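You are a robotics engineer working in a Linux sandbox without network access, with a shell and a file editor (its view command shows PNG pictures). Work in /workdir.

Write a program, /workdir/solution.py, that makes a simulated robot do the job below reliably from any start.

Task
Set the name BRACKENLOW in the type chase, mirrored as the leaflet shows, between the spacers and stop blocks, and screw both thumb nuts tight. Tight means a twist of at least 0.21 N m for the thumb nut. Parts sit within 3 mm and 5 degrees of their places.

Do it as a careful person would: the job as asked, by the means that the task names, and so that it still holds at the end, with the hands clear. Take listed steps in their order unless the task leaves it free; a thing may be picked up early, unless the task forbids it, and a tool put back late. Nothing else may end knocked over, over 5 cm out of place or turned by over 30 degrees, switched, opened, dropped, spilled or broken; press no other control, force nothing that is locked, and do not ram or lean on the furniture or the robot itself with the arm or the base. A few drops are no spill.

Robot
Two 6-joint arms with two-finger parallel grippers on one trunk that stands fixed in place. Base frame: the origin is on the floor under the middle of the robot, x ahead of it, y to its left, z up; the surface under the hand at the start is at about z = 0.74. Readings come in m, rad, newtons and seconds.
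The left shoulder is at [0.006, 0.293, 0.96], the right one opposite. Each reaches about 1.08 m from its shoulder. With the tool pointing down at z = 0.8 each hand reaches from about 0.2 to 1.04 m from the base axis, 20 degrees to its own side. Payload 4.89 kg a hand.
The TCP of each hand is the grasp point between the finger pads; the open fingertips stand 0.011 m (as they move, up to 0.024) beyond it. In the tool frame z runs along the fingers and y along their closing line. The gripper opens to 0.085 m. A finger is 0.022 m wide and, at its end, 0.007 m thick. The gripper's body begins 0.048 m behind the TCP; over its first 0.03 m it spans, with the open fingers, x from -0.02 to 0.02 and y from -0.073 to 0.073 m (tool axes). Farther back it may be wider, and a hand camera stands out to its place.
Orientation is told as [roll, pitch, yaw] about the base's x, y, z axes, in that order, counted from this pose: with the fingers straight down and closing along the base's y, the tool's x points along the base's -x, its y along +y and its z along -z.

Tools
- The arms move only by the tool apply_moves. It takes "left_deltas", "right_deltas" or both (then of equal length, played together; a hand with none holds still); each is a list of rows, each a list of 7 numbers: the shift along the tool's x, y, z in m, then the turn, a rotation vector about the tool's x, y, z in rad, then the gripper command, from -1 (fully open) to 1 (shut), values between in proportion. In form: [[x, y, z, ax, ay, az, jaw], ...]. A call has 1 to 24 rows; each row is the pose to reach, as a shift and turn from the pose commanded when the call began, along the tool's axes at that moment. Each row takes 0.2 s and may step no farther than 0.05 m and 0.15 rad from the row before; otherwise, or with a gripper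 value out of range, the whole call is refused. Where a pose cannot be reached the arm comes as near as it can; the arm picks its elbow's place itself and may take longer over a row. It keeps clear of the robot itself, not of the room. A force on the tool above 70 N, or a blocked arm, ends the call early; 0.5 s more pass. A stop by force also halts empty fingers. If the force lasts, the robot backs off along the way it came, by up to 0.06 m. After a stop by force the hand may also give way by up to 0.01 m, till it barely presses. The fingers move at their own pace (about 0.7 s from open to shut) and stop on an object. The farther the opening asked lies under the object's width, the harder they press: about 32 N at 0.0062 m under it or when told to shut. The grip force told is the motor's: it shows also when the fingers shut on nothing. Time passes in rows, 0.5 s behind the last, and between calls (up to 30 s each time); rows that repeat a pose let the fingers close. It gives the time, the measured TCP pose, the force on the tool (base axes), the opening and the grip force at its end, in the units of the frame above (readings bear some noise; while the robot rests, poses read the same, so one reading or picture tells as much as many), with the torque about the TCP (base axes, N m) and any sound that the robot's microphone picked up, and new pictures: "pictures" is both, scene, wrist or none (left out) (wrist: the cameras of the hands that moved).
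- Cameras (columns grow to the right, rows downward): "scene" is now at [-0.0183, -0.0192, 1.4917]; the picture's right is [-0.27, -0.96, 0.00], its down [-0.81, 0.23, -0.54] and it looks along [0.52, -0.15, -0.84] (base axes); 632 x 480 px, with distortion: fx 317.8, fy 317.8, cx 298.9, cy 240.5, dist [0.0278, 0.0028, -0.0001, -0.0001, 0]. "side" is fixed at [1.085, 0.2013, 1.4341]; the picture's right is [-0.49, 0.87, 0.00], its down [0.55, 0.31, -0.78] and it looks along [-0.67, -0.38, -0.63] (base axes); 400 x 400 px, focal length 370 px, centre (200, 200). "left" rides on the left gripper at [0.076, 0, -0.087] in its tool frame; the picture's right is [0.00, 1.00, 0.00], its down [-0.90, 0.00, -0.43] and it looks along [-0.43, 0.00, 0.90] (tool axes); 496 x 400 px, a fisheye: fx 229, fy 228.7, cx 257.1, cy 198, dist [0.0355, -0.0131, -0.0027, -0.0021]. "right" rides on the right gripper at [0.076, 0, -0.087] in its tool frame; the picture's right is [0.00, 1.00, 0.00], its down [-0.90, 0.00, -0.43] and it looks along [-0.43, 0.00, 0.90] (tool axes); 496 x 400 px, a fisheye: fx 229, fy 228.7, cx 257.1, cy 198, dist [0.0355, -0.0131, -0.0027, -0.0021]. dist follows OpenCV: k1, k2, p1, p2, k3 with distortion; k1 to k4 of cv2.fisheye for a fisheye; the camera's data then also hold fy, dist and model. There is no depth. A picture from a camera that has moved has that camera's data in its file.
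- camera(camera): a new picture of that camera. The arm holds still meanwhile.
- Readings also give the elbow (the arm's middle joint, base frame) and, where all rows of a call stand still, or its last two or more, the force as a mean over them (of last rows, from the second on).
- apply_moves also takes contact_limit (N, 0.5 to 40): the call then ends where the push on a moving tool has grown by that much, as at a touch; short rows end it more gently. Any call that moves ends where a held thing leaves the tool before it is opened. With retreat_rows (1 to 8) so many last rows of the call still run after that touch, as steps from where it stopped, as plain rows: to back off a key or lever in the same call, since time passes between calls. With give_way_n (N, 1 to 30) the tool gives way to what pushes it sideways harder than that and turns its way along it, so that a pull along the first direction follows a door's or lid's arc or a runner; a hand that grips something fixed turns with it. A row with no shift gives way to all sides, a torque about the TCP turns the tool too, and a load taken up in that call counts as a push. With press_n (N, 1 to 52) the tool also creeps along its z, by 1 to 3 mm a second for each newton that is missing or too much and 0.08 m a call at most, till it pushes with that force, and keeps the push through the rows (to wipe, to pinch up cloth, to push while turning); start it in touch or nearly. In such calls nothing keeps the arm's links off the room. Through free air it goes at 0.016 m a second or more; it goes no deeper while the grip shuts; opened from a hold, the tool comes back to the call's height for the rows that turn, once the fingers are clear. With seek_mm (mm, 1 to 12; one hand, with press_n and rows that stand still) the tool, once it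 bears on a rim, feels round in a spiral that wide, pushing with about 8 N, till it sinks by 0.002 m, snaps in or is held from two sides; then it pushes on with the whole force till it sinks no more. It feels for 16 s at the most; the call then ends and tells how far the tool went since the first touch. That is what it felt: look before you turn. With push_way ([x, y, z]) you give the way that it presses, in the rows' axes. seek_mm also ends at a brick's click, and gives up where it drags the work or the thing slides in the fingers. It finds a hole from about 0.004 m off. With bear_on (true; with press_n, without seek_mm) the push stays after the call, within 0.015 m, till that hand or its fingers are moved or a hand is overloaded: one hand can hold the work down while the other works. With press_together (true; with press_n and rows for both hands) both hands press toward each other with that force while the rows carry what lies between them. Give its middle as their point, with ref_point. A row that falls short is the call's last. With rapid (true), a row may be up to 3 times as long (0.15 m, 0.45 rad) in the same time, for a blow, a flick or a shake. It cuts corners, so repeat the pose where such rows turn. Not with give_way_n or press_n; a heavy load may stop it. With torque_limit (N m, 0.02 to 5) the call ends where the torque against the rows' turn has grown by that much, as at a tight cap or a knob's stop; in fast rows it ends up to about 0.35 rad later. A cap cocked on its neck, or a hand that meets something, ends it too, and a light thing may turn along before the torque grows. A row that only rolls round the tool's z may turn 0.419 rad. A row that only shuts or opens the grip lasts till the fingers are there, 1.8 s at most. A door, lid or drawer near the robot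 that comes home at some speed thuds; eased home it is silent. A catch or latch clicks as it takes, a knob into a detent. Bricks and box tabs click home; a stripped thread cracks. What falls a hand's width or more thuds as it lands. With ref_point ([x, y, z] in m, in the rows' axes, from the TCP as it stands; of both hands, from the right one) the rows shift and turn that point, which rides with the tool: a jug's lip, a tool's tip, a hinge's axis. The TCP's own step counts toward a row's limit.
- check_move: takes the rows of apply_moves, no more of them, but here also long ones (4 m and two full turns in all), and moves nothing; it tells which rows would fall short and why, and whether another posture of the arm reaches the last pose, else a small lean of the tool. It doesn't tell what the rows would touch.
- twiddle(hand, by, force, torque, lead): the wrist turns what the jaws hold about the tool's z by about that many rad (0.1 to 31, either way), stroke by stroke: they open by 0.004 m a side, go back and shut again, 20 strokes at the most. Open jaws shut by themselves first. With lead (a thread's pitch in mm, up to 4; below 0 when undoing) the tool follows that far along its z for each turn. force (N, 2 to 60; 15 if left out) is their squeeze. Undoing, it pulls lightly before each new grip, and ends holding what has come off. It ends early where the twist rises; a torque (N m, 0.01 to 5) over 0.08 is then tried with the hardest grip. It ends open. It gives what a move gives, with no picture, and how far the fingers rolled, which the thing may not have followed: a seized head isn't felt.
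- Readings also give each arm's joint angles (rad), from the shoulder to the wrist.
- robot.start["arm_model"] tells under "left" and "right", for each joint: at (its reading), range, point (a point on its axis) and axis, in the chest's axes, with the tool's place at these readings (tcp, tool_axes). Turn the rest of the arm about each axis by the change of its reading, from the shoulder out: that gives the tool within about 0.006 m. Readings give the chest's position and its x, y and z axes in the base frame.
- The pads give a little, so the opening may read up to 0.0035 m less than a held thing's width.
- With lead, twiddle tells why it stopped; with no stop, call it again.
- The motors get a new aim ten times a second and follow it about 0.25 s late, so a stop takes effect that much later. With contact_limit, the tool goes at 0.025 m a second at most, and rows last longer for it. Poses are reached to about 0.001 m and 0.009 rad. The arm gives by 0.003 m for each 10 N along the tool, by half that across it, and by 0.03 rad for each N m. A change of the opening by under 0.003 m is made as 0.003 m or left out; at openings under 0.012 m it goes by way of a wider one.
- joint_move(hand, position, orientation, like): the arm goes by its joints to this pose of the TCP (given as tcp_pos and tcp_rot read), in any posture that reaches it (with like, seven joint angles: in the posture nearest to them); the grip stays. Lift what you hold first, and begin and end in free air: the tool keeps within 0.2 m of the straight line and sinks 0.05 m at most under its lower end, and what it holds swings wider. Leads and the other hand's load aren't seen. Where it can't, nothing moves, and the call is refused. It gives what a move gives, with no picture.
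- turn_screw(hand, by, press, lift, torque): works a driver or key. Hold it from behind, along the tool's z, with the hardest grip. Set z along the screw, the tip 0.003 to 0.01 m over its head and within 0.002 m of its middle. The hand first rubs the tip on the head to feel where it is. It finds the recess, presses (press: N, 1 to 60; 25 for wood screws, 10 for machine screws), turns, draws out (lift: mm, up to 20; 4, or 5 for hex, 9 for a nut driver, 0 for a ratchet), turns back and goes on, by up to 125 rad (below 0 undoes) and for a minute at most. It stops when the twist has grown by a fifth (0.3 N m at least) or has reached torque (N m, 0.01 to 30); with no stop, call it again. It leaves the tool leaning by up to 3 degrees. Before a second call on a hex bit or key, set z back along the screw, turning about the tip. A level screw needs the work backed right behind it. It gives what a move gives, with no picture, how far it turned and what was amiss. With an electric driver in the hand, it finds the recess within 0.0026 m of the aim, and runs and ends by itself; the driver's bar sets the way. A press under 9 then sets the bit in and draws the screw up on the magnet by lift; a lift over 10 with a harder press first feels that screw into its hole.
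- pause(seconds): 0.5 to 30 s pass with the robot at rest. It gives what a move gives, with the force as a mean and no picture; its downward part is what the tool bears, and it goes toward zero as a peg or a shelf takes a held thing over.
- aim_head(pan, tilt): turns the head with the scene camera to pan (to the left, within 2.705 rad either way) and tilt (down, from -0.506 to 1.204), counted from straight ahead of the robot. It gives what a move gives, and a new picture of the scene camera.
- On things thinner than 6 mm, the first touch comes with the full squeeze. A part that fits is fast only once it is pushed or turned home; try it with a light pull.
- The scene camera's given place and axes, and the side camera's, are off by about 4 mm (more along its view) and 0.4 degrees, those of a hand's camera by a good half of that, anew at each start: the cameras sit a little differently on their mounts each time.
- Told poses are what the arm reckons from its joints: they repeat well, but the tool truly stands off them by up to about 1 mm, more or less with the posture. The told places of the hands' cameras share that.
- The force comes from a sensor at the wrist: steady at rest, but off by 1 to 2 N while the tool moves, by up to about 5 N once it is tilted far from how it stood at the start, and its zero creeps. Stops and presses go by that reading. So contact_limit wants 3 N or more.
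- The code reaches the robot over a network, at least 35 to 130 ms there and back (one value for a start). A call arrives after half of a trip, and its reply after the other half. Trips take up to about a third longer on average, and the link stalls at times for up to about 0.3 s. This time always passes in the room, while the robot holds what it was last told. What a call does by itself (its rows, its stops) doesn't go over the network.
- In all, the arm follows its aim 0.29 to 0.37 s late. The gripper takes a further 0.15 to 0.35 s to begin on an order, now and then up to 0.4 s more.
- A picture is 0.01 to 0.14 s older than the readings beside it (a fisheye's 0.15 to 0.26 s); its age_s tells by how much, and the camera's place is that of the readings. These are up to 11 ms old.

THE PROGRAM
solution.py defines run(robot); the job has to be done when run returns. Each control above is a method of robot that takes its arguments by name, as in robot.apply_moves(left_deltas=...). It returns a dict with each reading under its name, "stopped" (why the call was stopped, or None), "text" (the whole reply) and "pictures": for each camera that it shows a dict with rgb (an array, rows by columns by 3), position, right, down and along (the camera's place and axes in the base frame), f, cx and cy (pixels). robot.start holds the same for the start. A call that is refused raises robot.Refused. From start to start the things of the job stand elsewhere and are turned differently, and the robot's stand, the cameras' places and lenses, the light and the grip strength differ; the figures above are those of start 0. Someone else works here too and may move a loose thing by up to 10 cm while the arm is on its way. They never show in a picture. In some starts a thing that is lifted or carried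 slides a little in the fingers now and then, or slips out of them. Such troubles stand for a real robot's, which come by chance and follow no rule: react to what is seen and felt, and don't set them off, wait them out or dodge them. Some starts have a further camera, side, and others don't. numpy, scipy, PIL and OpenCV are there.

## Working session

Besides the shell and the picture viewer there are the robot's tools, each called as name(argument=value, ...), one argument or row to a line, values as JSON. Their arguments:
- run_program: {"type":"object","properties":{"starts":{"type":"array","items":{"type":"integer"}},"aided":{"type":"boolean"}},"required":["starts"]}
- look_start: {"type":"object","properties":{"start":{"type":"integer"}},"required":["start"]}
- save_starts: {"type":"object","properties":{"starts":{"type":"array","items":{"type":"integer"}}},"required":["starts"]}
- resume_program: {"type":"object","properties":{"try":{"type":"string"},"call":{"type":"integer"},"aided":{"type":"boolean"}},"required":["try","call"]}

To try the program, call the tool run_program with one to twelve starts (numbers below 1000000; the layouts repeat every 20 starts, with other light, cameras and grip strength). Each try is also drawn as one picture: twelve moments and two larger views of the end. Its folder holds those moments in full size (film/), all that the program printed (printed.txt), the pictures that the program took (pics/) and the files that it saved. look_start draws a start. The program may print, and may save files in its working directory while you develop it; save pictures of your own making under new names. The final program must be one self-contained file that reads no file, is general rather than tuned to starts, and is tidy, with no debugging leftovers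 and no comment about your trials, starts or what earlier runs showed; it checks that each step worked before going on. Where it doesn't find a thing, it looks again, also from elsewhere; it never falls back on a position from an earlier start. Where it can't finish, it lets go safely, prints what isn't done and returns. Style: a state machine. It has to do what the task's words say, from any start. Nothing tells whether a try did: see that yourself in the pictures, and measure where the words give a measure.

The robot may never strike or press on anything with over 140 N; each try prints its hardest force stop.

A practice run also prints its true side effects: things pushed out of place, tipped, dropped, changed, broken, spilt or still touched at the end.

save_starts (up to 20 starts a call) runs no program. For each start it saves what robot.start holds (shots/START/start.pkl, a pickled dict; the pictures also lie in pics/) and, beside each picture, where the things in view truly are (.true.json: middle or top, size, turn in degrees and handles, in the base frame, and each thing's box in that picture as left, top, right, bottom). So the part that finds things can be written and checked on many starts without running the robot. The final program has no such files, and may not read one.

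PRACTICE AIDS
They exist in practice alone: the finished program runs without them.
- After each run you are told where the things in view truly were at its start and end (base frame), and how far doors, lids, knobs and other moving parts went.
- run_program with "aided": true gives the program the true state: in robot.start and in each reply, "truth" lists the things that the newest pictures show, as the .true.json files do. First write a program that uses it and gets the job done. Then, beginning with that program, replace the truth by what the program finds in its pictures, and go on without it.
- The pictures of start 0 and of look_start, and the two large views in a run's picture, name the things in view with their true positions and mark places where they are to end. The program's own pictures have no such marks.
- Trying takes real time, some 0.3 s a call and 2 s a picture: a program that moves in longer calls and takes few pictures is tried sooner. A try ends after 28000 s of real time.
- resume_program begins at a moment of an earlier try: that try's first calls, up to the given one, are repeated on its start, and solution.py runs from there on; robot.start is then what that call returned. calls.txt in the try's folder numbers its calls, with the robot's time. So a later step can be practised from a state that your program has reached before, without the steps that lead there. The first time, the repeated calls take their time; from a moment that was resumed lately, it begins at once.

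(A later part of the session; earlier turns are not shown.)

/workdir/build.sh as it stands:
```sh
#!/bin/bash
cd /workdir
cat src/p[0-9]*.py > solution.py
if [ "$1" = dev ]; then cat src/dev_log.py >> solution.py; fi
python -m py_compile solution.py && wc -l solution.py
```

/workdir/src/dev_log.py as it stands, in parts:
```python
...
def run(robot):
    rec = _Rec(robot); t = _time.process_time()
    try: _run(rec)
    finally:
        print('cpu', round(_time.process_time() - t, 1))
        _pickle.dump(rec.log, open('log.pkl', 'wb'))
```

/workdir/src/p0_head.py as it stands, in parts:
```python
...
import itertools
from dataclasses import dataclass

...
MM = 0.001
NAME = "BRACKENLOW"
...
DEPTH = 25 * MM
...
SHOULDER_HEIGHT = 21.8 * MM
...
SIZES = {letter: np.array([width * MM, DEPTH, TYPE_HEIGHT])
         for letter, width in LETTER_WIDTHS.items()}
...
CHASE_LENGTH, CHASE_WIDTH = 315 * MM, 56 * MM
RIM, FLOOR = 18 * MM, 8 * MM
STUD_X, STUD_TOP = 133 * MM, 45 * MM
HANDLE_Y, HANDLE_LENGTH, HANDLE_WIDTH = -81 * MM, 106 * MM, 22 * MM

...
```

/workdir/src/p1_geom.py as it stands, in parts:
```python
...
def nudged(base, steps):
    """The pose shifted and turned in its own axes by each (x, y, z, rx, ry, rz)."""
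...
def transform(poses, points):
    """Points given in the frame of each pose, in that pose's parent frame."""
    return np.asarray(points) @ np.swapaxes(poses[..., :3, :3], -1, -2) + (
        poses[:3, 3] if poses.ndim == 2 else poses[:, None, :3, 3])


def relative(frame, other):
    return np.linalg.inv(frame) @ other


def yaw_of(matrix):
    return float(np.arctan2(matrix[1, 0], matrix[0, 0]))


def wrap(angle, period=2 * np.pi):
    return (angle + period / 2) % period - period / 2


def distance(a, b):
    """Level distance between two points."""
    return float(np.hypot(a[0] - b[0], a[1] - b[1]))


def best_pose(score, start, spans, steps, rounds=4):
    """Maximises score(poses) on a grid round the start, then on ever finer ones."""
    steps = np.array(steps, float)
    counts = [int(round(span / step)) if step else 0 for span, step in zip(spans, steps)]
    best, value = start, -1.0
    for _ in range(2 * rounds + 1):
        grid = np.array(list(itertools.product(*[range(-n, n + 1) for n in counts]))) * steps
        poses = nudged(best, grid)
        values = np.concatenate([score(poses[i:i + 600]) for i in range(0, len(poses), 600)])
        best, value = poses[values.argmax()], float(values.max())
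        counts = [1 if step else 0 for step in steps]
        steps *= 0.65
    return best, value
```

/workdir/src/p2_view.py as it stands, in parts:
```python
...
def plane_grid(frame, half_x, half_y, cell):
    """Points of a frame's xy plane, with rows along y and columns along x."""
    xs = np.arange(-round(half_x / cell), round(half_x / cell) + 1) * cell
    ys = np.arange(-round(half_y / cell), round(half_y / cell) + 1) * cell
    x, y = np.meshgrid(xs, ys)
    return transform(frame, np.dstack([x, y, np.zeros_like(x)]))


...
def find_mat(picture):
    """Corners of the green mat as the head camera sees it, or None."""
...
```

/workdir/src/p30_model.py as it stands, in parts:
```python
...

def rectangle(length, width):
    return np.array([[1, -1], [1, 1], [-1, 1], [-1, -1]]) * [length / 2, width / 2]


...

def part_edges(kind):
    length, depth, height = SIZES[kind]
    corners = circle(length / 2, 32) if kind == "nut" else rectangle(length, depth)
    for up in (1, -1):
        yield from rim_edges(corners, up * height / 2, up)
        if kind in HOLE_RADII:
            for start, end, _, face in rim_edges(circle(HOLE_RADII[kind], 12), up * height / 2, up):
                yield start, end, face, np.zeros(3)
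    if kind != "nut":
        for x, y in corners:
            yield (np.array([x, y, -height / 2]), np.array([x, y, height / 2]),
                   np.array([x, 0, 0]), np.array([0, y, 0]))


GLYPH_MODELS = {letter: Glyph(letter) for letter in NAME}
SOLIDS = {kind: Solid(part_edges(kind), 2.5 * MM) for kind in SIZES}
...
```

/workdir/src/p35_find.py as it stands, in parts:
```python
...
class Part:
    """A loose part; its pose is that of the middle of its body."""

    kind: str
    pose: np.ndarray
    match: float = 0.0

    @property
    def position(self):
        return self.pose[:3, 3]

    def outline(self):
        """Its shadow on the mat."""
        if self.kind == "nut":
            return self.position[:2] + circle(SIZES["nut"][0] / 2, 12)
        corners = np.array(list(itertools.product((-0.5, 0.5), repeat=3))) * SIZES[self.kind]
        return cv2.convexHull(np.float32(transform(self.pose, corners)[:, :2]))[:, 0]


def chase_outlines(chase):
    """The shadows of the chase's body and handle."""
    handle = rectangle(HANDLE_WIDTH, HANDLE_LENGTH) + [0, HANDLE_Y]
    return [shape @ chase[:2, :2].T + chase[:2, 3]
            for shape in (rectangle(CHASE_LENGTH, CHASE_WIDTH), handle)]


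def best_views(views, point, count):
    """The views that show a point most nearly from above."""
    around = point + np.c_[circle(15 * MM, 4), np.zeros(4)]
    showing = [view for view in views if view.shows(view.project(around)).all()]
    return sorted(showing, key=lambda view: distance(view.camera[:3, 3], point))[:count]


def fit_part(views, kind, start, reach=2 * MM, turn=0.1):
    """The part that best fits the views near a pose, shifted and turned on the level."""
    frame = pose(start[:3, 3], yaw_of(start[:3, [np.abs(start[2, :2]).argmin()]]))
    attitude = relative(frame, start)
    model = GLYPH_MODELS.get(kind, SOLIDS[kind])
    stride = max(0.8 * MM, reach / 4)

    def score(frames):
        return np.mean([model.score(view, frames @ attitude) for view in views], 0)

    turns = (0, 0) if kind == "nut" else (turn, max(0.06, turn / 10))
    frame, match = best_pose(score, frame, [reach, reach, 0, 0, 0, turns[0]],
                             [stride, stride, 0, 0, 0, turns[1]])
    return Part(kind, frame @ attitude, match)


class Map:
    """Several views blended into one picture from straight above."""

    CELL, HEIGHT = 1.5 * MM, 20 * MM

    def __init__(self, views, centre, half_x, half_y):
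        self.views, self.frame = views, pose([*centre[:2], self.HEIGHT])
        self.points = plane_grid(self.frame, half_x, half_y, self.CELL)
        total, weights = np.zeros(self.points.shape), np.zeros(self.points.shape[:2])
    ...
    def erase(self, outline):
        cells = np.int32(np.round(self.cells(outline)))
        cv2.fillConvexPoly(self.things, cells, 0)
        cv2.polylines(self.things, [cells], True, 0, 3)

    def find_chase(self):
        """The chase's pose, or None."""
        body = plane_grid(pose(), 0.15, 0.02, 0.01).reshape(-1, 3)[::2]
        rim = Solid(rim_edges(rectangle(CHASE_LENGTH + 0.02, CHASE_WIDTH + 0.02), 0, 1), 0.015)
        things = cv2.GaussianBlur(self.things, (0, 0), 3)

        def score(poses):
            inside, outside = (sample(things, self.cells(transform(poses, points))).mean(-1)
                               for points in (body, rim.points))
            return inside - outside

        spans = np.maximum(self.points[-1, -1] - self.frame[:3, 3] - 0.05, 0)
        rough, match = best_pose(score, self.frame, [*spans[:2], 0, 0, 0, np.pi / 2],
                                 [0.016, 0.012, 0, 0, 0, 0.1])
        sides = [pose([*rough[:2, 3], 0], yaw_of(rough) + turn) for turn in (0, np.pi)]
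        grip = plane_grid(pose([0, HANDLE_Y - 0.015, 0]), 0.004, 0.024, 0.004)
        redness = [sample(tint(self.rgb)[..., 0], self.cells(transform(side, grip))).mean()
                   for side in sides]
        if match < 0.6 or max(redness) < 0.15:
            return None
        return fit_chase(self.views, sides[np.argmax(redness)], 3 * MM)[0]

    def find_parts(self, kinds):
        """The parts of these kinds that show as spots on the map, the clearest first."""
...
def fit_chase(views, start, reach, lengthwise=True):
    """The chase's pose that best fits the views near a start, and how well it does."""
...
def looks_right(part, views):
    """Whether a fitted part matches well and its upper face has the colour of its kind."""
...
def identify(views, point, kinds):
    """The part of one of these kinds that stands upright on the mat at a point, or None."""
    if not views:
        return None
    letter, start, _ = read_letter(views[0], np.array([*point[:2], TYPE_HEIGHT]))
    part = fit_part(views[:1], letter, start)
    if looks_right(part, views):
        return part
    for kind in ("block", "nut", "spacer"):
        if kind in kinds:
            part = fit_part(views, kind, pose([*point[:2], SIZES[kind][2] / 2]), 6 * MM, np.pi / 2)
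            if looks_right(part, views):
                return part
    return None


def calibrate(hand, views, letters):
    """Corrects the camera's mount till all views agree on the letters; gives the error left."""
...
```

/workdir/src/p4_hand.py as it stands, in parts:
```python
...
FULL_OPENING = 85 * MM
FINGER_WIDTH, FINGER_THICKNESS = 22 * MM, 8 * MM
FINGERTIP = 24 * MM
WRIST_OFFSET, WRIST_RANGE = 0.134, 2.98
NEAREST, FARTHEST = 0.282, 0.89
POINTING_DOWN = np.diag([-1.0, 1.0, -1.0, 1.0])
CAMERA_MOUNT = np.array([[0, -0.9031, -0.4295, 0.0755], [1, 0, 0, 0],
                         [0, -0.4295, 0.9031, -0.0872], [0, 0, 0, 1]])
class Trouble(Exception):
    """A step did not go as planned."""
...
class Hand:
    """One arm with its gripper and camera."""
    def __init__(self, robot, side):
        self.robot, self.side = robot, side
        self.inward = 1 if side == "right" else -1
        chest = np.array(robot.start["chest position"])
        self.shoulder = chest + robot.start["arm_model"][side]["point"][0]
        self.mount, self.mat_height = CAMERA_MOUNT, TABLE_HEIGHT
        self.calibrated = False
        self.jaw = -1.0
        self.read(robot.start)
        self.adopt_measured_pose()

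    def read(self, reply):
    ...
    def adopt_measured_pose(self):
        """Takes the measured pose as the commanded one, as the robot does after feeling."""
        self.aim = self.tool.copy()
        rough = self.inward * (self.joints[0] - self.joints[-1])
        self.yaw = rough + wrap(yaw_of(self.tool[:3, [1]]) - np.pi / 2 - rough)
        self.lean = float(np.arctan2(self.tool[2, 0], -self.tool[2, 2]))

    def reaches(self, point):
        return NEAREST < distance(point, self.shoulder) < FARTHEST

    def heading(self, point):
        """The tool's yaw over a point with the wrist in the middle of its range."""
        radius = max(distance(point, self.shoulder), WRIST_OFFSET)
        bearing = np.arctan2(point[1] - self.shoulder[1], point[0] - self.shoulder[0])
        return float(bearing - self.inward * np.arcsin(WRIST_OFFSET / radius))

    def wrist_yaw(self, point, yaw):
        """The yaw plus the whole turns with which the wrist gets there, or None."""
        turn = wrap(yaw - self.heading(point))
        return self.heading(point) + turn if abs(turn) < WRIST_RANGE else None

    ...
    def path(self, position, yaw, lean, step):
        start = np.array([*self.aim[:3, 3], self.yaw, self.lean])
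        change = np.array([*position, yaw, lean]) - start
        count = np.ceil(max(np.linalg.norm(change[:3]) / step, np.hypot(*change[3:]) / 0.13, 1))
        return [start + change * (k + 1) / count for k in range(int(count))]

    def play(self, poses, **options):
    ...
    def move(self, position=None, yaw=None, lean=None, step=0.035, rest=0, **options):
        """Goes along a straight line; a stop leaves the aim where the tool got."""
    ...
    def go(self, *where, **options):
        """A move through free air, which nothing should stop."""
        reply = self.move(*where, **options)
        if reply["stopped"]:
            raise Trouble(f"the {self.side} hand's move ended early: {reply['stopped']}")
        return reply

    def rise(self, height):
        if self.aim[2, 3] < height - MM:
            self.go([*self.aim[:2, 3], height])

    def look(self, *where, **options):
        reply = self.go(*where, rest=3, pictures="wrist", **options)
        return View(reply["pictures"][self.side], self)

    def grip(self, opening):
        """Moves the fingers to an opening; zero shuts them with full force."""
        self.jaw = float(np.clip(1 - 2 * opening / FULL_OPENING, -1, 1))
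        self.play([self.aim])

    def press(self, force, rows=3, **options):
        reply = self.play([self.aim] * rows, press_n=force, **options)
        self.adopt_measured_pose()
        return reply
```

View /workdir/v/g.png

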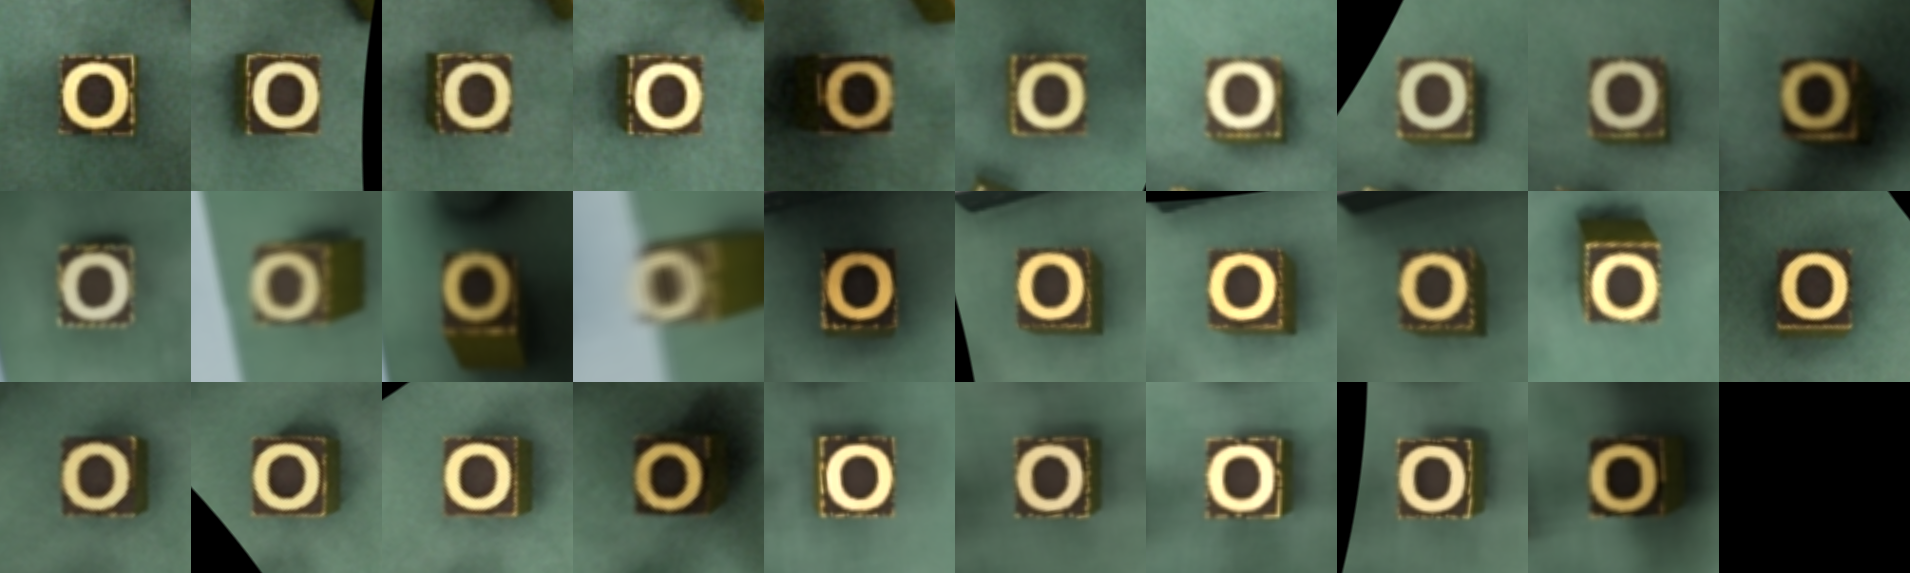

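```bash
cd /workdir; python - <<'E'
s=open('src/p1_geom.py').read()
s=s.replace('''def best_pose(''','''def direction(yaw):
    return np.array([np.cos(yaw), np.sin(yaw)])


def rectangle(length, width):
    return np.array([[1, -1], [1, 1], [-1, 1], [-1, -1]]) * [length / 2, width / 2]


def circle(radius, count):
    return radius * direction(np.arange(count) * 2 * np.pi / count).T


def laid_out(frame, outline):
    """A level outline given in a frame, in that frame's parent."""
    return outline @ frame[:2, :2].T + frame[:2, 3]


def gap(a, b):
    """How far two convex outlines lie apart at least; negative where they overlap."""
    edges = np.r_[np.roll(a, 1, 0) - a, np.roll(b, 1, 0) - b]
    normals = edges[:, ::-1] * [1, -1] / (np.linalg.norm(edges, axis=1, keepdims=True) + 1e-12)
    a, b = a @ normals.T, b @ normals.T
    return max((a.min(0) - b.max(0)).max(), (b.min(0) - a.max(0)).max())


def best_pose(''')
open('src/p1_geom.py','w').write(s)

s=open('src/p30_model.py').read()
a=s.index('def rectangle('); b=s.index('def part_edges(')
s=s[:a]+s[b:]
open('src/p30_model.py','w').write(s)

s=open('src/p0_head.py').read()
s=s.replace("HANDLE_Y, HANDLE_LENGTH, HANDLE_WIDTH = -81 * MM, 106 * MM, 22 * MM","SHAFT_Y, SHAFT_LENGTH, SHAFT_WIDTH = -41 * MM, 28 * MM, 12 * MM\nHANDLE_Y, HANDLE_LENGTH, HANDLE_WIDTH = -94 * MM, 80 * MM, 22 * MM")
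s=s.replace("from dataclasses import dataclass","from dataclasses import dataclass")
open('src/p0_head.py','w').write(s)

s=open('src/p35_find.py').read()
a=s.index('    def outline(self):'); b=s.index('def best_views(')
s=s[:a]+'''    @property
    def half_height(self):
        return np.abs(self.pose[2, :3]) @ SIZES[self.kind] / 2

    @property
    def bottom(self):
        return self.position[2] - self.half_height

    @property
    def top(self):
        return self.position[2] + self.half_height

    def outline(self):
        """Its shadow on the mat."""
        if self.kind == "nut":
            return self.position[:2] + circle(SIZES["nut"][0] / 2, 12)
        corners = np.array(list(itertools.product((-0.5, 0.5), repeat=3))) * SIZES[self.kind]
        return cv2.convexHull(np.float32(transform(self.pose, corners)[:, :2]))[:, 0]


def chase_obstacles(chase):
    """The outline and height of the chase's body, shaft, handle and studs."""
    pieces = [(rectangle(CHASE_LENGTH, CHASE_WIDTH), RIM),
              (rectangle(SHAFT_WIDTH, SHAFT_LENGTH) + [0, SHAFT_Y], RIM),
              (rectangle(HANDLE_WIDTH, HANDLE_LENGTH) + [0, HANDLE_Y], HANDLE_WIDTH)]
    pieces += [(circle(4 * MM, 8) + [x, 0], STUD_TOP) for x in (STUD_X, -STUD_X)]
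    return [(laid_out(chase, outline), top) for outline, top in pieces]


'''+s[b:]
a=s.index('def fit_part('); b=s.index('class Map:')
s=s[:a]+'''def fit_in_frame(views, kind, start, frame, spans, steps):
    """The part that best fits the views, searched from a start along a frame's axes."""
    attitude = relative(frame, start)
    models = [(GLYPH_MODELS[kind], 1), (SOLIDS[kind], 0.5)] if kind in NAME else [(SOLIDS[kind], 1)]

    def score(frames, models=models):
        return sum(weight * model.score(view, frames @ attitude)
                   for view in views for model, weight in models) / len(views)

    frame, _ = best_pose(score, frame, spans, steps)
    return Part(kind, frame @ attitude, float(score(frame[None], models[:1])[0]))


def fit_part(views, kind, start, reach=2 * MM, turn=0.1):
    """The part that best fits the views near a pose, shifted and turned on the level."""
    frame = pose(start[:3, 3], yaw_of(start[:3, [np.abs(start[2, :2]).argmin()]]))
    stride = max(0.8 * MM, reach / 4)
    twist = 0 if kind == "nut" else max(0.06, turn / 10)
    return fit_in_frame(views, kind, start, frame, [reach, reach, 0, 0, 0, turn],
                        [stride, stride, 0, 0, 0, twist])


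'''+s[b:]
s=s.replace("pose([0, HANDLE_Y - 0.015, 0])","pose([0, HANDLE_Y, 0])")
s=s.replace("part = fit_part(views[:1], letter, start)","part = fit_part(views[:1], letter, start, 1.6 * MM, 0.3)")
open('src/p35_find.py','w').write(s)

s=open('src/p4_hand.py').read()
s=s.replace('''        self.shoulder = chest + robot.start["arm_model"][side]["point"][0]
''','''        self.shoulder = chest + robot.start["arm_model"][side]["point"][0]
        self.other_shoulder = self.shoulder * [1, -1, 1]
''')
s=s.replace('''    def heading(self, point):''','''    def within_reach(self, point):
        """The nearest level place to a point that the hand can get to."""
        arm = np.array(point[:2]) - self.shoulder[:2]
        radius = np.linalg.norm(arm)
        return self.shoulder[:2] + arm * np.clip(radius, NEAREST + MM, FARTHEST - MM) / radius

    def heading(self, point):''')
s=s.replace('''        return [start + change * (k + 1) / count for k in range(int(count))]
''','''        path = [start + change * (k + 1) / count for k in range(int(count))]
        for row in path[:-1] if distance(position, start) > 0.02 else []:
            row[:2] = self.within_reach(row)
        return path
''')
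s=s.replace('''    def grip(self, opening):''','''    def look_down(self, spot, yaw, height=HOVER, step=0.035):
        """Takes a picture with the camera as nearly over a spot as the arm allows."""
        place = self.within_reach(spot[:2] + CAMERA_MOUNT[0, 3] * direction(yaw))
        turn = np.clip(wrap(yaw - self.heading(place)), -WRIST_RANGE, WRIST_RANGE)
        return self.look([*place, height], self.heading(place) + turn, 0.0, step=step)

    def lower(self, height, step=1.5 * MM, limit=4):
        """Goes straight down to a height; tells whether it got there without a touch."""
        return not self.move([*self.aim[:2, 3], height], step=step, contact_limit=limit)["stopped"]

    def feel_mat(self, spot):
        """Learns the mat's height with the fingertips."""
        self.grip(20 * MM)
        self.go([*spot, HOVER], self.heading(spot), 0.0)
        self.lower(FINGERTIP + 8 * MM, 5 * MM)
        self.lower(FINGERTIP - 20 * MM)
        self.press(2)
        error = self.position[2] - FINGERTIP
        self.rise(HOVER)
        self.grip(FULL_OPENING)
        if abs(error) > 15 * MM:
            raise Trouble("the mat is not where it should be felt")
        self.mat_height += error
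        self.aim[2, 3] -= error

    @property
    def holding(self):
        return self.jaw == 1 and self.opening > 8 * MM

    def grip(self, opening):''')
s=s.replace("FINGERTIP = 24 * MM\n","FINGERTIP = 24 * MM\nHOVER = 90 * MM\n")
s=s.replace('''        if self.aim[2, 3] < height - MM:
            self.go([*self.aim[:2, 3], height])
''','''        if self.aim[2, 3] < height - MM:
            self.go([*self.aim[:2, 3], height], step=0.015)
''')
open('src/p4_hand.py','w').write(s)
E
cat > src/p5_plan.py <<'E'


# ---------------------------------------------------------------- planning

TIP_HEIGHT, NUT_TIP_HEIGHT, SHALLOW_GRIP = 12.5 * MM, 4 * MM, 5.5 * MM
FINGER_MARGIN = 1.5 * MM


@dataclass(eq=False)
class Slot:
    """A place in the chase; once filled, seat is the part's pose in the chase's frame."""

    kind: str
    stud: int = 0
    seat: np.ndarray = None

    @property
    def length(self):
        return SIZES[self.kind][0]

    def pose(self, x):
        bottom = FLOOR + (SIZES["block"][2] if self.kind == "nut" else 0)
        return pose([x, 0, bottom + SIZES[self.kind][2] / 2], np.pi * (self.kind in NAME))


@dataclass
class Fitting:
    """How a part goes into its slot: lowered at entry, then pushed along to home."""

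    entry: float
    home: float
    finger_shift: float
    tip_height: float
    snug: bool = False


@dataclass
class Grasp:
    """Where a hand takes a part; without a turn it only serves to set the part aside."""

    hand: Hand
    position: np.ndarray
    yaw: float
    width: float
    opening: float
    direct: bool


def plan_fitting(line, slot):
    """Keeps the fingers clear of the slot's neighbours, or above them where it is snug."""
    if slot.stud:
        x = slot.stud * STUD_X
        return Fitting(x, x + slot.stud * 0.5 * MM, 0.0,
                       NUT_TIP_HEIGHT if slot.kind == "nut" else TIP_HEIGHT)
    index = line.index(slot)
    before = line[index - 1]
    after = next(other for other in line[index + 1:] if other.seat is not None)
    upper, lower = before.seat[0, 3] - before.length / 2, after.seat[0, 3] + after.length / 2
    home = upper - slot.length / 2
    overhang = max(FINGER_WIDTH / 2 + FINGER_MARGIN - slot.length / 2, 0)
    if upper - lower - slot.length > 10 * MM:
        return Fitting(home - 3 * MM, home, -overhang, TIP_HEIGHT)
    return Fitting((upper + lower) / 2, home, overhang, SIZES[slot.kind][2] - SHALLOW_GRIP, True)


def widest_opening(position, yaw, width, obstacles):
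    """The opening with which both fingers get down beside a part, or None."""
    frame = pose(position, yaw)
    tip = position[2] - FINGERTIP
    near = [outline for outline, top in obstacles if top > tip - 1.2 * MM]
    for play in (5 * MM, 3.5 * MM, 2 * MM):
        reach = width / 2 + (play + FINGER_THICKNESS) / 2
        finger = rectangle(FINGER_WIDTH, FINGER_THICKNESS + play)
        fingers = [laid_out(frame, finger + [0, side * reach]) for side in (1, -1)]
        if all(gap(finger, outline) > FINGER_MARGIN for finger in fingers for outline in near):
            return width + 2 * play
    return None


def strain(hand, position, yaw):
    """How far the wrist must turn for a pose; infinite where the hand cannot take it."""
    wrist = hand.wrist_yaw(position, yaw)
    camera = position[:2] - CAMERA_MOUNT[0, 3] * direction(yaw)
    if wrist is None or not hand.reaches(position) or distance(camera, hand.other_shoulder) < 0.17:
        return np.inf
    return abs(wrist - hand.heading(position))


def direct_grasps(hand, part, goal, fitting):
    """Grasps from which the part can go straight to its goal: cost, position, yaw, width."""
    height = part.bottom + fitting.tip_height + FINGERTIP
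    if part.kind == "nut":
        for yaw in hand.heading(part.position) + np.arange(-6, 6) * np.pi / 6:
            cost = strain(hand, part.position, yaw) + (0 if hand.reaches(goal[:, 3]) else np.inf)
            yield cost, np.array([*part.position[:2], height]), yaw, SIZES["nut"][0]
        return
    line_yaw = yaw_of(goal) - np.pi * (part.kind in NAME)
    there = goal[:2, 3] + fitting.finger_shift * direction(line_yaw)
    flips = (0, np.pi) if part.kind in ("block", "spacer", "O") else (0,)
    for flip, turn in itertools.product(flips, (0, np.pi)):
        along = yaw_of(part.pose) + flip + line_yaw - yaw_of(goal)
        here = part.position[:2] + fitting.finger_shift * direction(along)
        cost = 0.3 * strain(hand, here, along + turn) + strain(hand, there, line_yaw + turn)
        yield cost, np.array([*here, height]), along + turn, DEPTH


def side_grasps(hand, part):
    """All other grasps, the deep and centred ones cheapest: cost, position, yaw, width."""
    length, depth, _ = SIZES[part.kind]
    tips = {part.bottom + (NUT_TIP_HEIGHT if part.kind == "nut" else TIP_HEIGHT): 0,
            part.top - 4.5 * MM: 3}
    for quarter, shift, tip in itertools.product(range(4), np.arange(-3, 4) * 3 * MM, tips):
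        yaw = yaw_of(part.pose) + quarter * np.pi / 2
        here = part.position[:2] + shift * direction(yaw)
        cost = 0.3 * strain(hand, here, yaw) + abs(shift) / (3 * MM) + tips[tip]
        yield cost, np.array([*here, tip + FINGERTIP]), yaw, length if quarter % 2 else depth


def plan_grasp(hands, part, goal, fitting, obstacles):
    """The best grasp with room for the fingers, by the first hand that has one."""
    obstacles = [(outline, top) for outline, top in obstacles
                 if gap(outline, part.outline()) < 30 * MM]
    for direct, hand in itertools.product((True, False), hands):
        options = direct_grasps(hand, part, goal, fitting) if direct else side_grasps(hand, part)
        for cost, position, yaw, width in sorted(options, key=lambda option: option[0]):
            opening = np.isfinite(cost) and widest_opening(position, yaw, width, obstacles)
            if opening:
                return Grasp(hand, position, hand.wrist_yaw(position, yaw), width, opening, direct)
    raise Trouble(f"there is no room to take the {part.kind}")


def free_spot(mat, obstacles, hands, near):
    """A place on the mat with room all round it that the hands reach, close to a point."""
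    spots = plane_grid(pose([*mat.mean(0), 0]), 0.3, 0.3, 0.01).reshape(-1, 3)[:, :2]

    def inside(outline, spot):
        return cv2.pointPolygonTest(np.float32(outline), tuple(map(float, spot)), True)

    def merit(spot):
        room = min([inside(mat, spot) + 0.01] + [-inside(outline, spot) for outline, _ in obstacles])
        reached = sum(hand.reaches(spot + step) for hand in hands for step in circle(0.015, 4))
        return 10 * min(room, 0.045) + 0.1 * reached - distance(spot, near)

    return max((spot for spot in spots if inside(mat, spot) > 0.02), key=merit)
E
cat > src/p6_job.py <<'E'


# ---------------------------------------------------------------- the job

SURVEY_HEIGHT = 103 * MM
CARRY_CLEARANCE = 52 * MM
CARRY_STEP = 0.02
REST_PLACES = {"right": (0.55, -0.33, 0.46), "left": (0.5, 0.33, 0.36)}
THREAD_LEAD, THREAD_TOP, NUT_TORQUE = 1.25, 40 * MM, 0.3
MOST_TROUBLES = 4


class Job:
    """The state machine: each state is a method that returns the next one."""

    def __init__(self, robot):
        self.robot = robot
        self.right, self.left = self.hands = [Hand(robot, "right"), Hand(robot, "left")]
        self.hand = self.left
        self.line = [Slot("block", 1), Slot("spacer"), *map(Slot, NAME[::-1]),
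                     Slot("spacer"), Slot("block", -1)]
        self.steps = [self.line[0], self.line[-1], *self.line[1:-1], Slot("nut", 1), Slot("nut", -1)]
        self.mat = self.chase = self.slot = self.part = self.grasp = self.held = None
        self.loose = []
        self.troubles = 0

    def run(self):
        state = self.locate_mat
        while state:
            try:
                state = state()
            except (Trouble, self.robot.Refused) as trouble:
                print(f"{state.__name__}: {trouble}")
                self.troubles += 1
                state = self.recover if self.troubles < MOST_TROUBLES else self.finish

    # What is known of the scene.

    def placed(self):
        return [Part(slot.kind, self.chase @ slot.seat) for slot in self.steps
                if slot.seat is not None]

    def obstacles(self, but=None):
        parts = [part for part in self.loose + self.placed() if part is not but]
        return chase_obstacles(self.chase) + [(part.outline(), part.top) for part in parts]

    def read_views(self, views, kinds):
        """Finds the chase and the loose parts anew."""
        overview = Map(views, self.mat.mean(0), *(np.ptp(self.mat, axis=0) / 2 + 0.06))
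        chase = overview.find_chase()
        if chase is None:
            raise Trouble("the chase is not to be seen")
        self.chase = chase
        for outline, _ in chase_obstacles(chase):
            overview.erase(outline)
        self.loose = overview.find_parts(kinds)

    def follow_chase(self, view):
        """Refines the chase's pose from a close view."""
        chase, match = fit_chase([view], self.chase, 2.5 * MM)
        debug('chase', match, relative(self.chase, chase))
        if match < 0.4:
            raise Trouble("the chase is no longer where it was")
        self.chase = chase

    # The hands.

    def park(self, hand):
        place = REST_PLACES[hand.side]
        hand.rise(max(SURVEY_HEIGHT, min(place[2], 0.36)))
        hand.go(place, 0.0, 0.0)

    def take_over(self, hand):
        """Brings a hand over the mat once the other one is out of the way."""
        if hand is not self.hand:
            self.park(self.hand)
            self.hand = hand
            middle = hand.within_reach(self.mat.mean(0))
            hand.go([*middle, max(hand.aim[2, 3], 0.25)], hand.heading(middle), 0.0)

    def calibrate_hand(self, views=()):
        """Feels the mat and looks at the letters from several sides."""
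        hand = self.hand
        hand.feel_mat(free_spot(self.mat, self.obstacles(), [hand], self.chase[:2, 3]))
        letters = [part for part in self.loose + self.placed() if part.kind in NAME]
        if len(letters) < 4:
            raise Trouble("too few letters are to be seen")
        middle = np.median([part.position[:2] for part in letters], 0)
        views = list(views)
        for turn, shift in ((-2.3, 0), (-0.8, -0.05), (-0.8, 0.05), (0.8, 0), (2.3, 0)):
            views.append(hand.look_down(middle + [shift, 0], hand.heading(middle) + turn))
        error = calibrate(hand, views, letters)
        debug('calibrated', hand.side, error, hand.mat_height, relative(CAMERA_MOUNT, hand.mount))
        if error > 0.4:
            raise Trouble(f"the {hand.side} camera's views do not agree")
        hand.calibrated = True

    def carried(self):
        """The held part where the hand is aiming now."""
        return Part(self.part.kind, self.hand.aim @ self.held)

    def height_for(self, bottom):
        """The tool's height at which the held part's foot is at a given height."""
        return self.hand.aim[2, 3] + bottom - self.carried().bottom

    def release(self):
        self.hand.grip(self.grasp.width + 8 * MM)
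        self.hand.rise(HOVER)

    # The states.

    def locate_mat(self):
        picture = self.robot.start["pictures"]["scene"]
        for pan in (-0.3, 0.0, -0.6, 0.4):
            self.mat = find_mat(picture)
            if self.mat is not None:
                return self.survey
            self.park(self.left)
            picture = self.robot.aim_head(pan=pan, tilt=1.0)["pictures"]["scene"]
        raise Trouble("the mat is not to be seen")

    def survey(self):
        if not self.hand.holding:
            self.take_over(self.right)
            self.hand.grip(FULL_OPENING)
        low, high = self.mat.min(0), self.mat.max(0)
        xs = np.linspace(low[0] + 0.05, high[0] - 0.07, 4)
        spots = [(x, low[1] + 0.1) for x in xs[::-1]] + [(x, high[1] - 0.09) for x in xs]
        self.hand.go([*self.hand.aim[:2, 3], max(self.hand.aim[2, 3], SURVEY_HEIGHT)], lean=0.0)
        views = [self.hand.look_down(np.array(spot), 0.0, SURVEY_HEIGHT) for spot in spots]
        if not self.hand.calibrated:
            self.read_views(views, SIZES)
            self.calibrate_hand(views)
        self.read_views(views, SIZES)
        debug('found', [(p.kind, p.position[:2].round(3).tolist()) for p in self.loose])
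        return self.set_aside if self.hand.holding else self.choose

    def choose(self):
        """Picks the leaflet's next step, a part for it and the hand to do it with."""
        self.slot = next((slot for slot in self.steps if slot.seat is None), None)
        if self.slot is None:
            return self.finish
        self.fitting = plan_fitting(self.line, self.slot)
        goal = self.chase @ self.slot.pose(self.fitting.entry)
        parts = [part for part in self.loose if part.kind == self.slot.kind]
        if not parts:
            raise Trouble(f"no loose {self.slot.kind} is to be seen")
        self.part = min(parts, key=lambda part: distance(part.position, goal[:, 3]))
        self.grasp = plan_grasp(self.hands, self.part, goal, self.fitting, self.obstacles(self.part))
        self.take_over(self.grasp.hand)
        if not self.hand.calibrated:
            self.calibrate_hand()
        return self.look_at_part

    def look_at_part(self):
        """Makes sure that the part is still there and plans the grasp from close by."""
        spot = self.part.position[:2] - 0.02 * direction(self.grasp.yaw)
        view = self.hand.look_down(spot, self.grasp.yaw)
        seen = fit_part([view], self.part.kind, self.part.pose, 3.2 * MM, 0.12)
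        debug('look', seen.kind, seen.match, relative(self.part.pose, seen.pose))
        if not looks_right(seen, [view]):
            raise Trouble(f"the {seen.kind} is no longer where it was")
        self.part.pose = seen.pose
        goal = self.chase @ self.slot.pose(self.fitting.entry)
        self.grasp = plan_grasp([self.hand], self.part, goal, self.fitting, self.obstacles(self.part))
        return self.pick

    def pick(self):
        hand, grasp = self.hand, self.grasp
        hand.grip(grasp.opening)
        hand.go([*grasp.position[:2], HOVER], grasp.yaw)
        if not (hand.lower(self.part.top + FINGERTIP + 6 * MM, 5 * MM)
                and hand.lower(grasp.position[2], 2.5 * MM)):
            raise Trouble(f"the fingers met something on the way to the {self.part.kind}")
        hand.grip(0)
        debug('grip', hand.opening, hand.force, hand.position - grasp.position, grasp.direct)
        if not -3.5 * MM < hand.opening - grasp.width < 2 * MM:
            hand.grip(grasp.opening)
            raise Trouble(f"the fingers did not close on the {self.part.kind}")
        self.loose.remove(self.part)
        self.held = relative(hand.tool, self.part.pose)
        self.held[1, 3] = 0
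        self.held[:3, :3] = (relative(hand.tool, pose(yaw=hand.yaw))[:3, :3] @ pose(
            yaw=np.round((yaw_of(self.part.pose) - hand.yaw) / (np.pi / 2)) * np.pi / 2)[:3, :3])
        hand.rise(max(HOVER, self.height_for(CARRY_CLEARANCE)))
        if not grasp.direct:
            return self.set_aside
        return self.carry

    def set_aside(self):
        """Stands the held part on a free spot, lined up for the next grasp."""
        hand = self.hand
        spot = free_spot(self.mat, self.obstacles(), self.hands, hand.position)
        turn = yaw_of(self.chase @ self.slot.pose(0)) - yaw_of(self.carried().pose)
        yaws = [hand.yaw + turn + quarter * np.pi / 2 for quarter in range(4)]
        yaw = min(yaws, key=lambda yaw: strain(hand, spot, yaw) + 3 * abs(wrap(yaw - yaws[0])))
        hand.go([*spot, hand.aim[2, 3]], hand.wrist_yaw(spot, yaw), step=CARRY_STEP)
        hand.lower(self.height_for(12 * MM), 5 * MM)
        hand.lower(self.height_for(-3 * MM))
        self.part.pose = self.carried().pose
        self.part.pose[2, 3] = self.part.half_height
        self.release()
        self.loose.append(self.part)
        return self.choose

    def tool_over_slot(self):
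        """The tool's level place and yaw that put the held part over its entry."""
        goal = self.chase @ self.slot.pose(self.fitting.entry)
        carried = self.carried()
        turn = yaw_of(goal) - yaw_of(carried.pose)
        turns = {"nut": np.arange(12) * np.pi / 6}.get(
            carried.kind, (turn, turn + np.pi) if carried.kind in ("block", "spacer", "O") else (turn,))
        options = [(goal[:2, 3] + laid_out(pose(yaw=turn), self.hand.aim[:2, 3] - carried.position[:2]),
                    self.hand.yaw + turn) for turn in turns]
        if self.fitting.finger_shift:
            wanted = goal[:2, 3] + self.fitting.finger_shift * self.chase[:2, 0]
            options = [min(options, key=lambda option: distance(option[0], wanted))]
        place, yaw = min(options, key=lambda option: strain(self.hand, *option))
        return place, self.hand.heading(place) + wrap(yaw - self.hand.heading(place))

    def carry(self):
        """Takes the part to the chase and looks at both before it goes in."""
        hand = self.hand
        place, yaw = self.tool_over_slot()
        view = hand.look_down(place - 0.02 * direction(yaw), yaw, hand.aim[2, 3], CARRY_STEP)
        self.follow_chase(view)
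        start = hand.tool @ self.held
        frame = nudged(hand.tool, [*self.held[:3, 3], 0, 0, 0])
        seen = fit_in_frame([view], self.part.kind, start, frame, [3 * MM, 0, 0, 0, 0, 0], [0.6 * MM, 0, 0, 0, 0, 0])
        free = fit_in_frame([view], self.part.kind, start, frame, [4 * MM, 0, 4 * MM, 0, 0.2, 0], [MM, 0, MM, 0, 0.05, 0])
        debug('held', seen.match, relative(frame, seen.pose @ relative(start, frame)), free.match, relative(frame, free.pose @ relative(start, frame)))
        return self.start_nut if self.slot.kind == "nut" else self.insert

    def insert(self):
        """Lowers the part into the pocket, feeling for it if need be, and pushes it home."""
        hand, fitting = self.hand, self.fitting
        place, yaw = self.tool_over_slot()
        hand.go([*place, hand.aim[2, 3]], yaw, step=CARRY_STEP)
        depth = FLOOR + SHOULDER_HEIGHT - fitting.tip_height if fitting.snug else FLOOR + 0.5 * MM
        if not self.slot.stud:
            hand.lower(self.height_for(36 * MM), 4 * MM)
        for _ in range(5):
            if hand.lower(self.height_for(depth)) or self.carried().bottom < depth + 1.2 * MM:
                break
            debug('stopped at', self.carried().bottom, hand.force, hand.torque)
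            if self.carried().bottom > RIM - 1.5 * MM:
                reply = hand.press(6, seek_mm=2)
                debug('seek', reply['stopped'], self.carried().bottom, relative(self.chase, self.carried().pose))
        else:
            raise Trouble(f"the {self.part.kind} does not go into the chase")
        debug('down', hand.force, relative(self.chase, self.carried().pose))
        if not fitting.snug:
            way = np.sign(fitting.home - fitting.entry)
            for _ in range(2):
                left = fitting.home - relative(self.chase, self.carried().pose)[0, 3]
                push = self.chase[:3, 0] * (left + way * 2.5 * MM)
                reply = hand.move(hand.aim[:3, 3] + push, step=0.4 * MM, contact_limit=3.5)
                left = way * (fitting.home - relative(self.chase, self.carried().pose)[0, 3])
                debug('pushed', bool(reply['stopped']), left, hand.force)
                if left < 0.8 * MM:
                    break
        self.release()
        return self.check_seat

    def check_seat(self):
        """Looks from the side, where a part that stands too high seems out of line."""
        expected = self.chase @ self.slot.pose(self.fitting.home)
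        spot = expected[:2, 3] + 0.06 * self.chase[:2, 1] - 0.02 * direction(self.hand.yaw)
        view = self.hand.look_down(spot, self.hand.yaw)
        self.follow_chase(view)
        seen = fit_part([view], self.slot.kind, expected, 2.4 * MM)
        error = relative(self.chase @ self.slot.pose(self.fitting.home), seen.pose)
        debug('seat', seen.kind, seen.match, error, relative(self.chase, seen.pose)[0, 3])
        self.slot.seat = relative(self.chase, seen.pose)
        if self.slot.stud:
            self.slot.seat = self.slot.pose(self.fitting.home)
        return self.choose

    def start_nut(self):
        """Sets the nut on its stud and turns it till the thread takes."""
        hand = self.hand
        place, yaw = self.tool_over_slot()
        hand.go([*place, hand.aim[2, 3]], yaw + 1.0, step=CARRY_STEP)
        hand.lower(self.height_for(THREAD_TOP - 2 * MM))
        debug('nut down', self.carried().bottom, hand.force)
        if self.carried().bottom > THREAD_TOP + 2 * MM:
            reply = hand.press(5, seek_mm=2)
            debug('seek', reply['stopped'], self.carried().bottom, relative(self.chase, self.carried().pose))
        hand.play([nudged(hand.aim, [0, 0, 0, 0, 0, 0.2 * k]) for k in range(1, 16)], press_n=4)
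        hand.adopt_measured_pose()
        debug('turned', self.carried().bottom, hand.force, hand.torque)
        if self.carried().bottom > THREAD_TOP + 1.5 * MM:
            raise Trouble("the nut does not take the thread")
        return self.tighten

    def tighten(self):
        hand = self.hand
        stud = transform(self.chase, [self.slot.stud * STUD_X, 0, 0])
        for _ in range(8):
            reply = hand.read(self.robot.twiddle(hand=hand.side, by=25, force=20,
                                                 torque=NUT_TORQUE, lead=THREAD_LEAD))
            hand.adopt_measured_pose()
            hand.jaw = 1 - 2 * hand.opening / FULL_OPENING
            debug('twiddle', reply['text'][:260], relative(self.chase, hand.tool)[:3, 3], hand.lean)
            hand.go([*stud[:2], 38 * MM + FINGERTIP], lean=0.0, step=2 * MM)
            if "rose to the torque" in reply["text"]:
                break
        hand.grip(0)
        yaw = hand.yaw
        reply = hand.move(yaw=yaw - 0.39, torque_limit=0.25)
        debug('proof', reply['stopped'], hand.yaw - yaw, hand.torque)
        hand.grip(40 * MM)
        hand.rise(HOVER)
        return self.check_seat

    def recover(self):
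        if not self.hand.holding:
            self.hand.grip(self.hand.opening + 4 * MM)
        self.hand.rise(SURVEY_HEIGHT)
        return self.survey if self.mat is not None else self.locate_mat

    def finish(self):
        self.hand.rise(0.25)
        undone = [slot.kind for slot in self.steps if slot.seat is None]
        print("Not done: " + ", ".join(undone) if undone else "The name is set and locked.")


def run(robot):
    Job(robot).run()
E
cat >> src/dev_log.py <<'E'
def debug(*a):
    out=[]
    for x in a:
        if isinstance(x,np.ndarray) and x.shape==(4,4):
            out.append('['+' '.join(f'{v:.1f}' for v in x[:3,3]*1e3)+' | '+' '.join(f'{v:.0f}' for v in Rotation.from_matrix(x[:3,:3]).as_rotvec()*1e3)+']')
        elif isinstance(x,np.ndarray): out.append(str(np.round(x,4).tolist()))
        elif isinstance(x,float): out.append(f'{x:.4f}')
        else: out.append(str(x))
    _dbg.write(f"#{len(_LOG[0].log)-1} "+' '.join(out)+'\n'); _dbg.flush()
_dbg=open('debug.txt','w')
_LOG=[]
E
sed -i 's/rec = _Rec(robot); t/rec = _Rec(robot); _LOG.append(rec); t/' src/dev_log.py
cat >> src/dev_log.py <<'E'
_print=print
def print(*a):
    _print(*a); debug('PRINT',*a)
E
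./build.sh dev
```

```text
1248 solution.py
```

run_program(
  starts=[0],
  aided=true,
)

```text
start 0: the program ran to its end; ended at 960 s after 316 calls; force stops 0; side effects: none; picture: runs/010_start0/film.png
truly, at the start (base frame, m): type chase middle [0.445, -0.237, 0.765], turned 178.0 degrees; brass letter w middle [0.426, -0.037, 0.755], turned 154.0 degrees; brass letter o middle [0.576, -0.088, 0.755], turned 174.0 degrees; brass letter l middle [0.552, -0.031, 0.755], turned -164.0 degrees; brass letter n middle [0.38, -0.037, 0.755], turned -180.0 degrees; brass letter e middle [0.374, -0.095, 0.755], turned 160.0 degrees; brass letter k middle [0.64, -0.188, 0.755], turned -153.0 degrees; brass letter c middle [0.645, -0.039, 0.755], turned 157.0 degrees; brass letter a middle [0.3, -0.039, 0.755], turned 158.0 degrees; brass letter r middle [0.493, -0.045, 0.755], turned 14.0 degrees; brass letter b middle [0.52, -0.115, 0.755], turned -179.0 degrees; silver spacer middle [0.485, -0.122, 0.753], turned -2.0 degrees; black stop block middle [0.514, -0.287, 0.755], turned 173.0 degrees; silver spacer middle [0.43, -0.091, 0.753], turned 55.0 degrees; black stop block middle [0.351, -0.249, 0.755], turned -162.0 degrees; thumb nut middle [0.64, -0.276, 0.75], turned 161.0 degrees
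truly, at the end (base frame, m): type chase middle [0.445, -0.237, 0.765], turned 178.0 degrees; brass letter w middle [0.538, -0.188, 0.763], turned 178.0 degrees; brass letter o middle [0.512, -0.186, 0.763], turned 178.0 degrees; brass letter l middle [0.493, -0.186, 0.763], turned 178.0 degrees; brass letter n middle [0.474, -0.185, 0.763], turned 178.0 degrees; brass letter e middle [0.454, -0.185, 0.763], turned 178.0 degrees; brass letter k middle [0.435, -0.184, 0.763], turned 178.0 degrees; brass letter c middle [0.416, -0.183, 0.763], turned 178.0 degrees; brass letter a middle [0.396, -0.182, 0.763], turned 178.0 degrees; brass letter r middle [0.375, -0.182, 0.763], turned 178.0 degrees; brass letter b middle [0.356, -0.182, 0.763], turned 178.0 degrees; silver spacer middle [0.558, -0.188, 0.761], turned -2.0 degrees; black stop block middle [0.58, -0.189, 0.763], turned 178.0 degrees; silver spacer middle [0.336, -0.181, 0.761], turned -1.0 degrees; black stop block middle [0.313, -0.18, 0.763], turned 178.0 degrees; thumb nut middle [0.58, -0.189, 0.782], turned -159.0 degrees
look_at_part: the block is no longer where it was
The name is set and locked.
cpu 20.5
```

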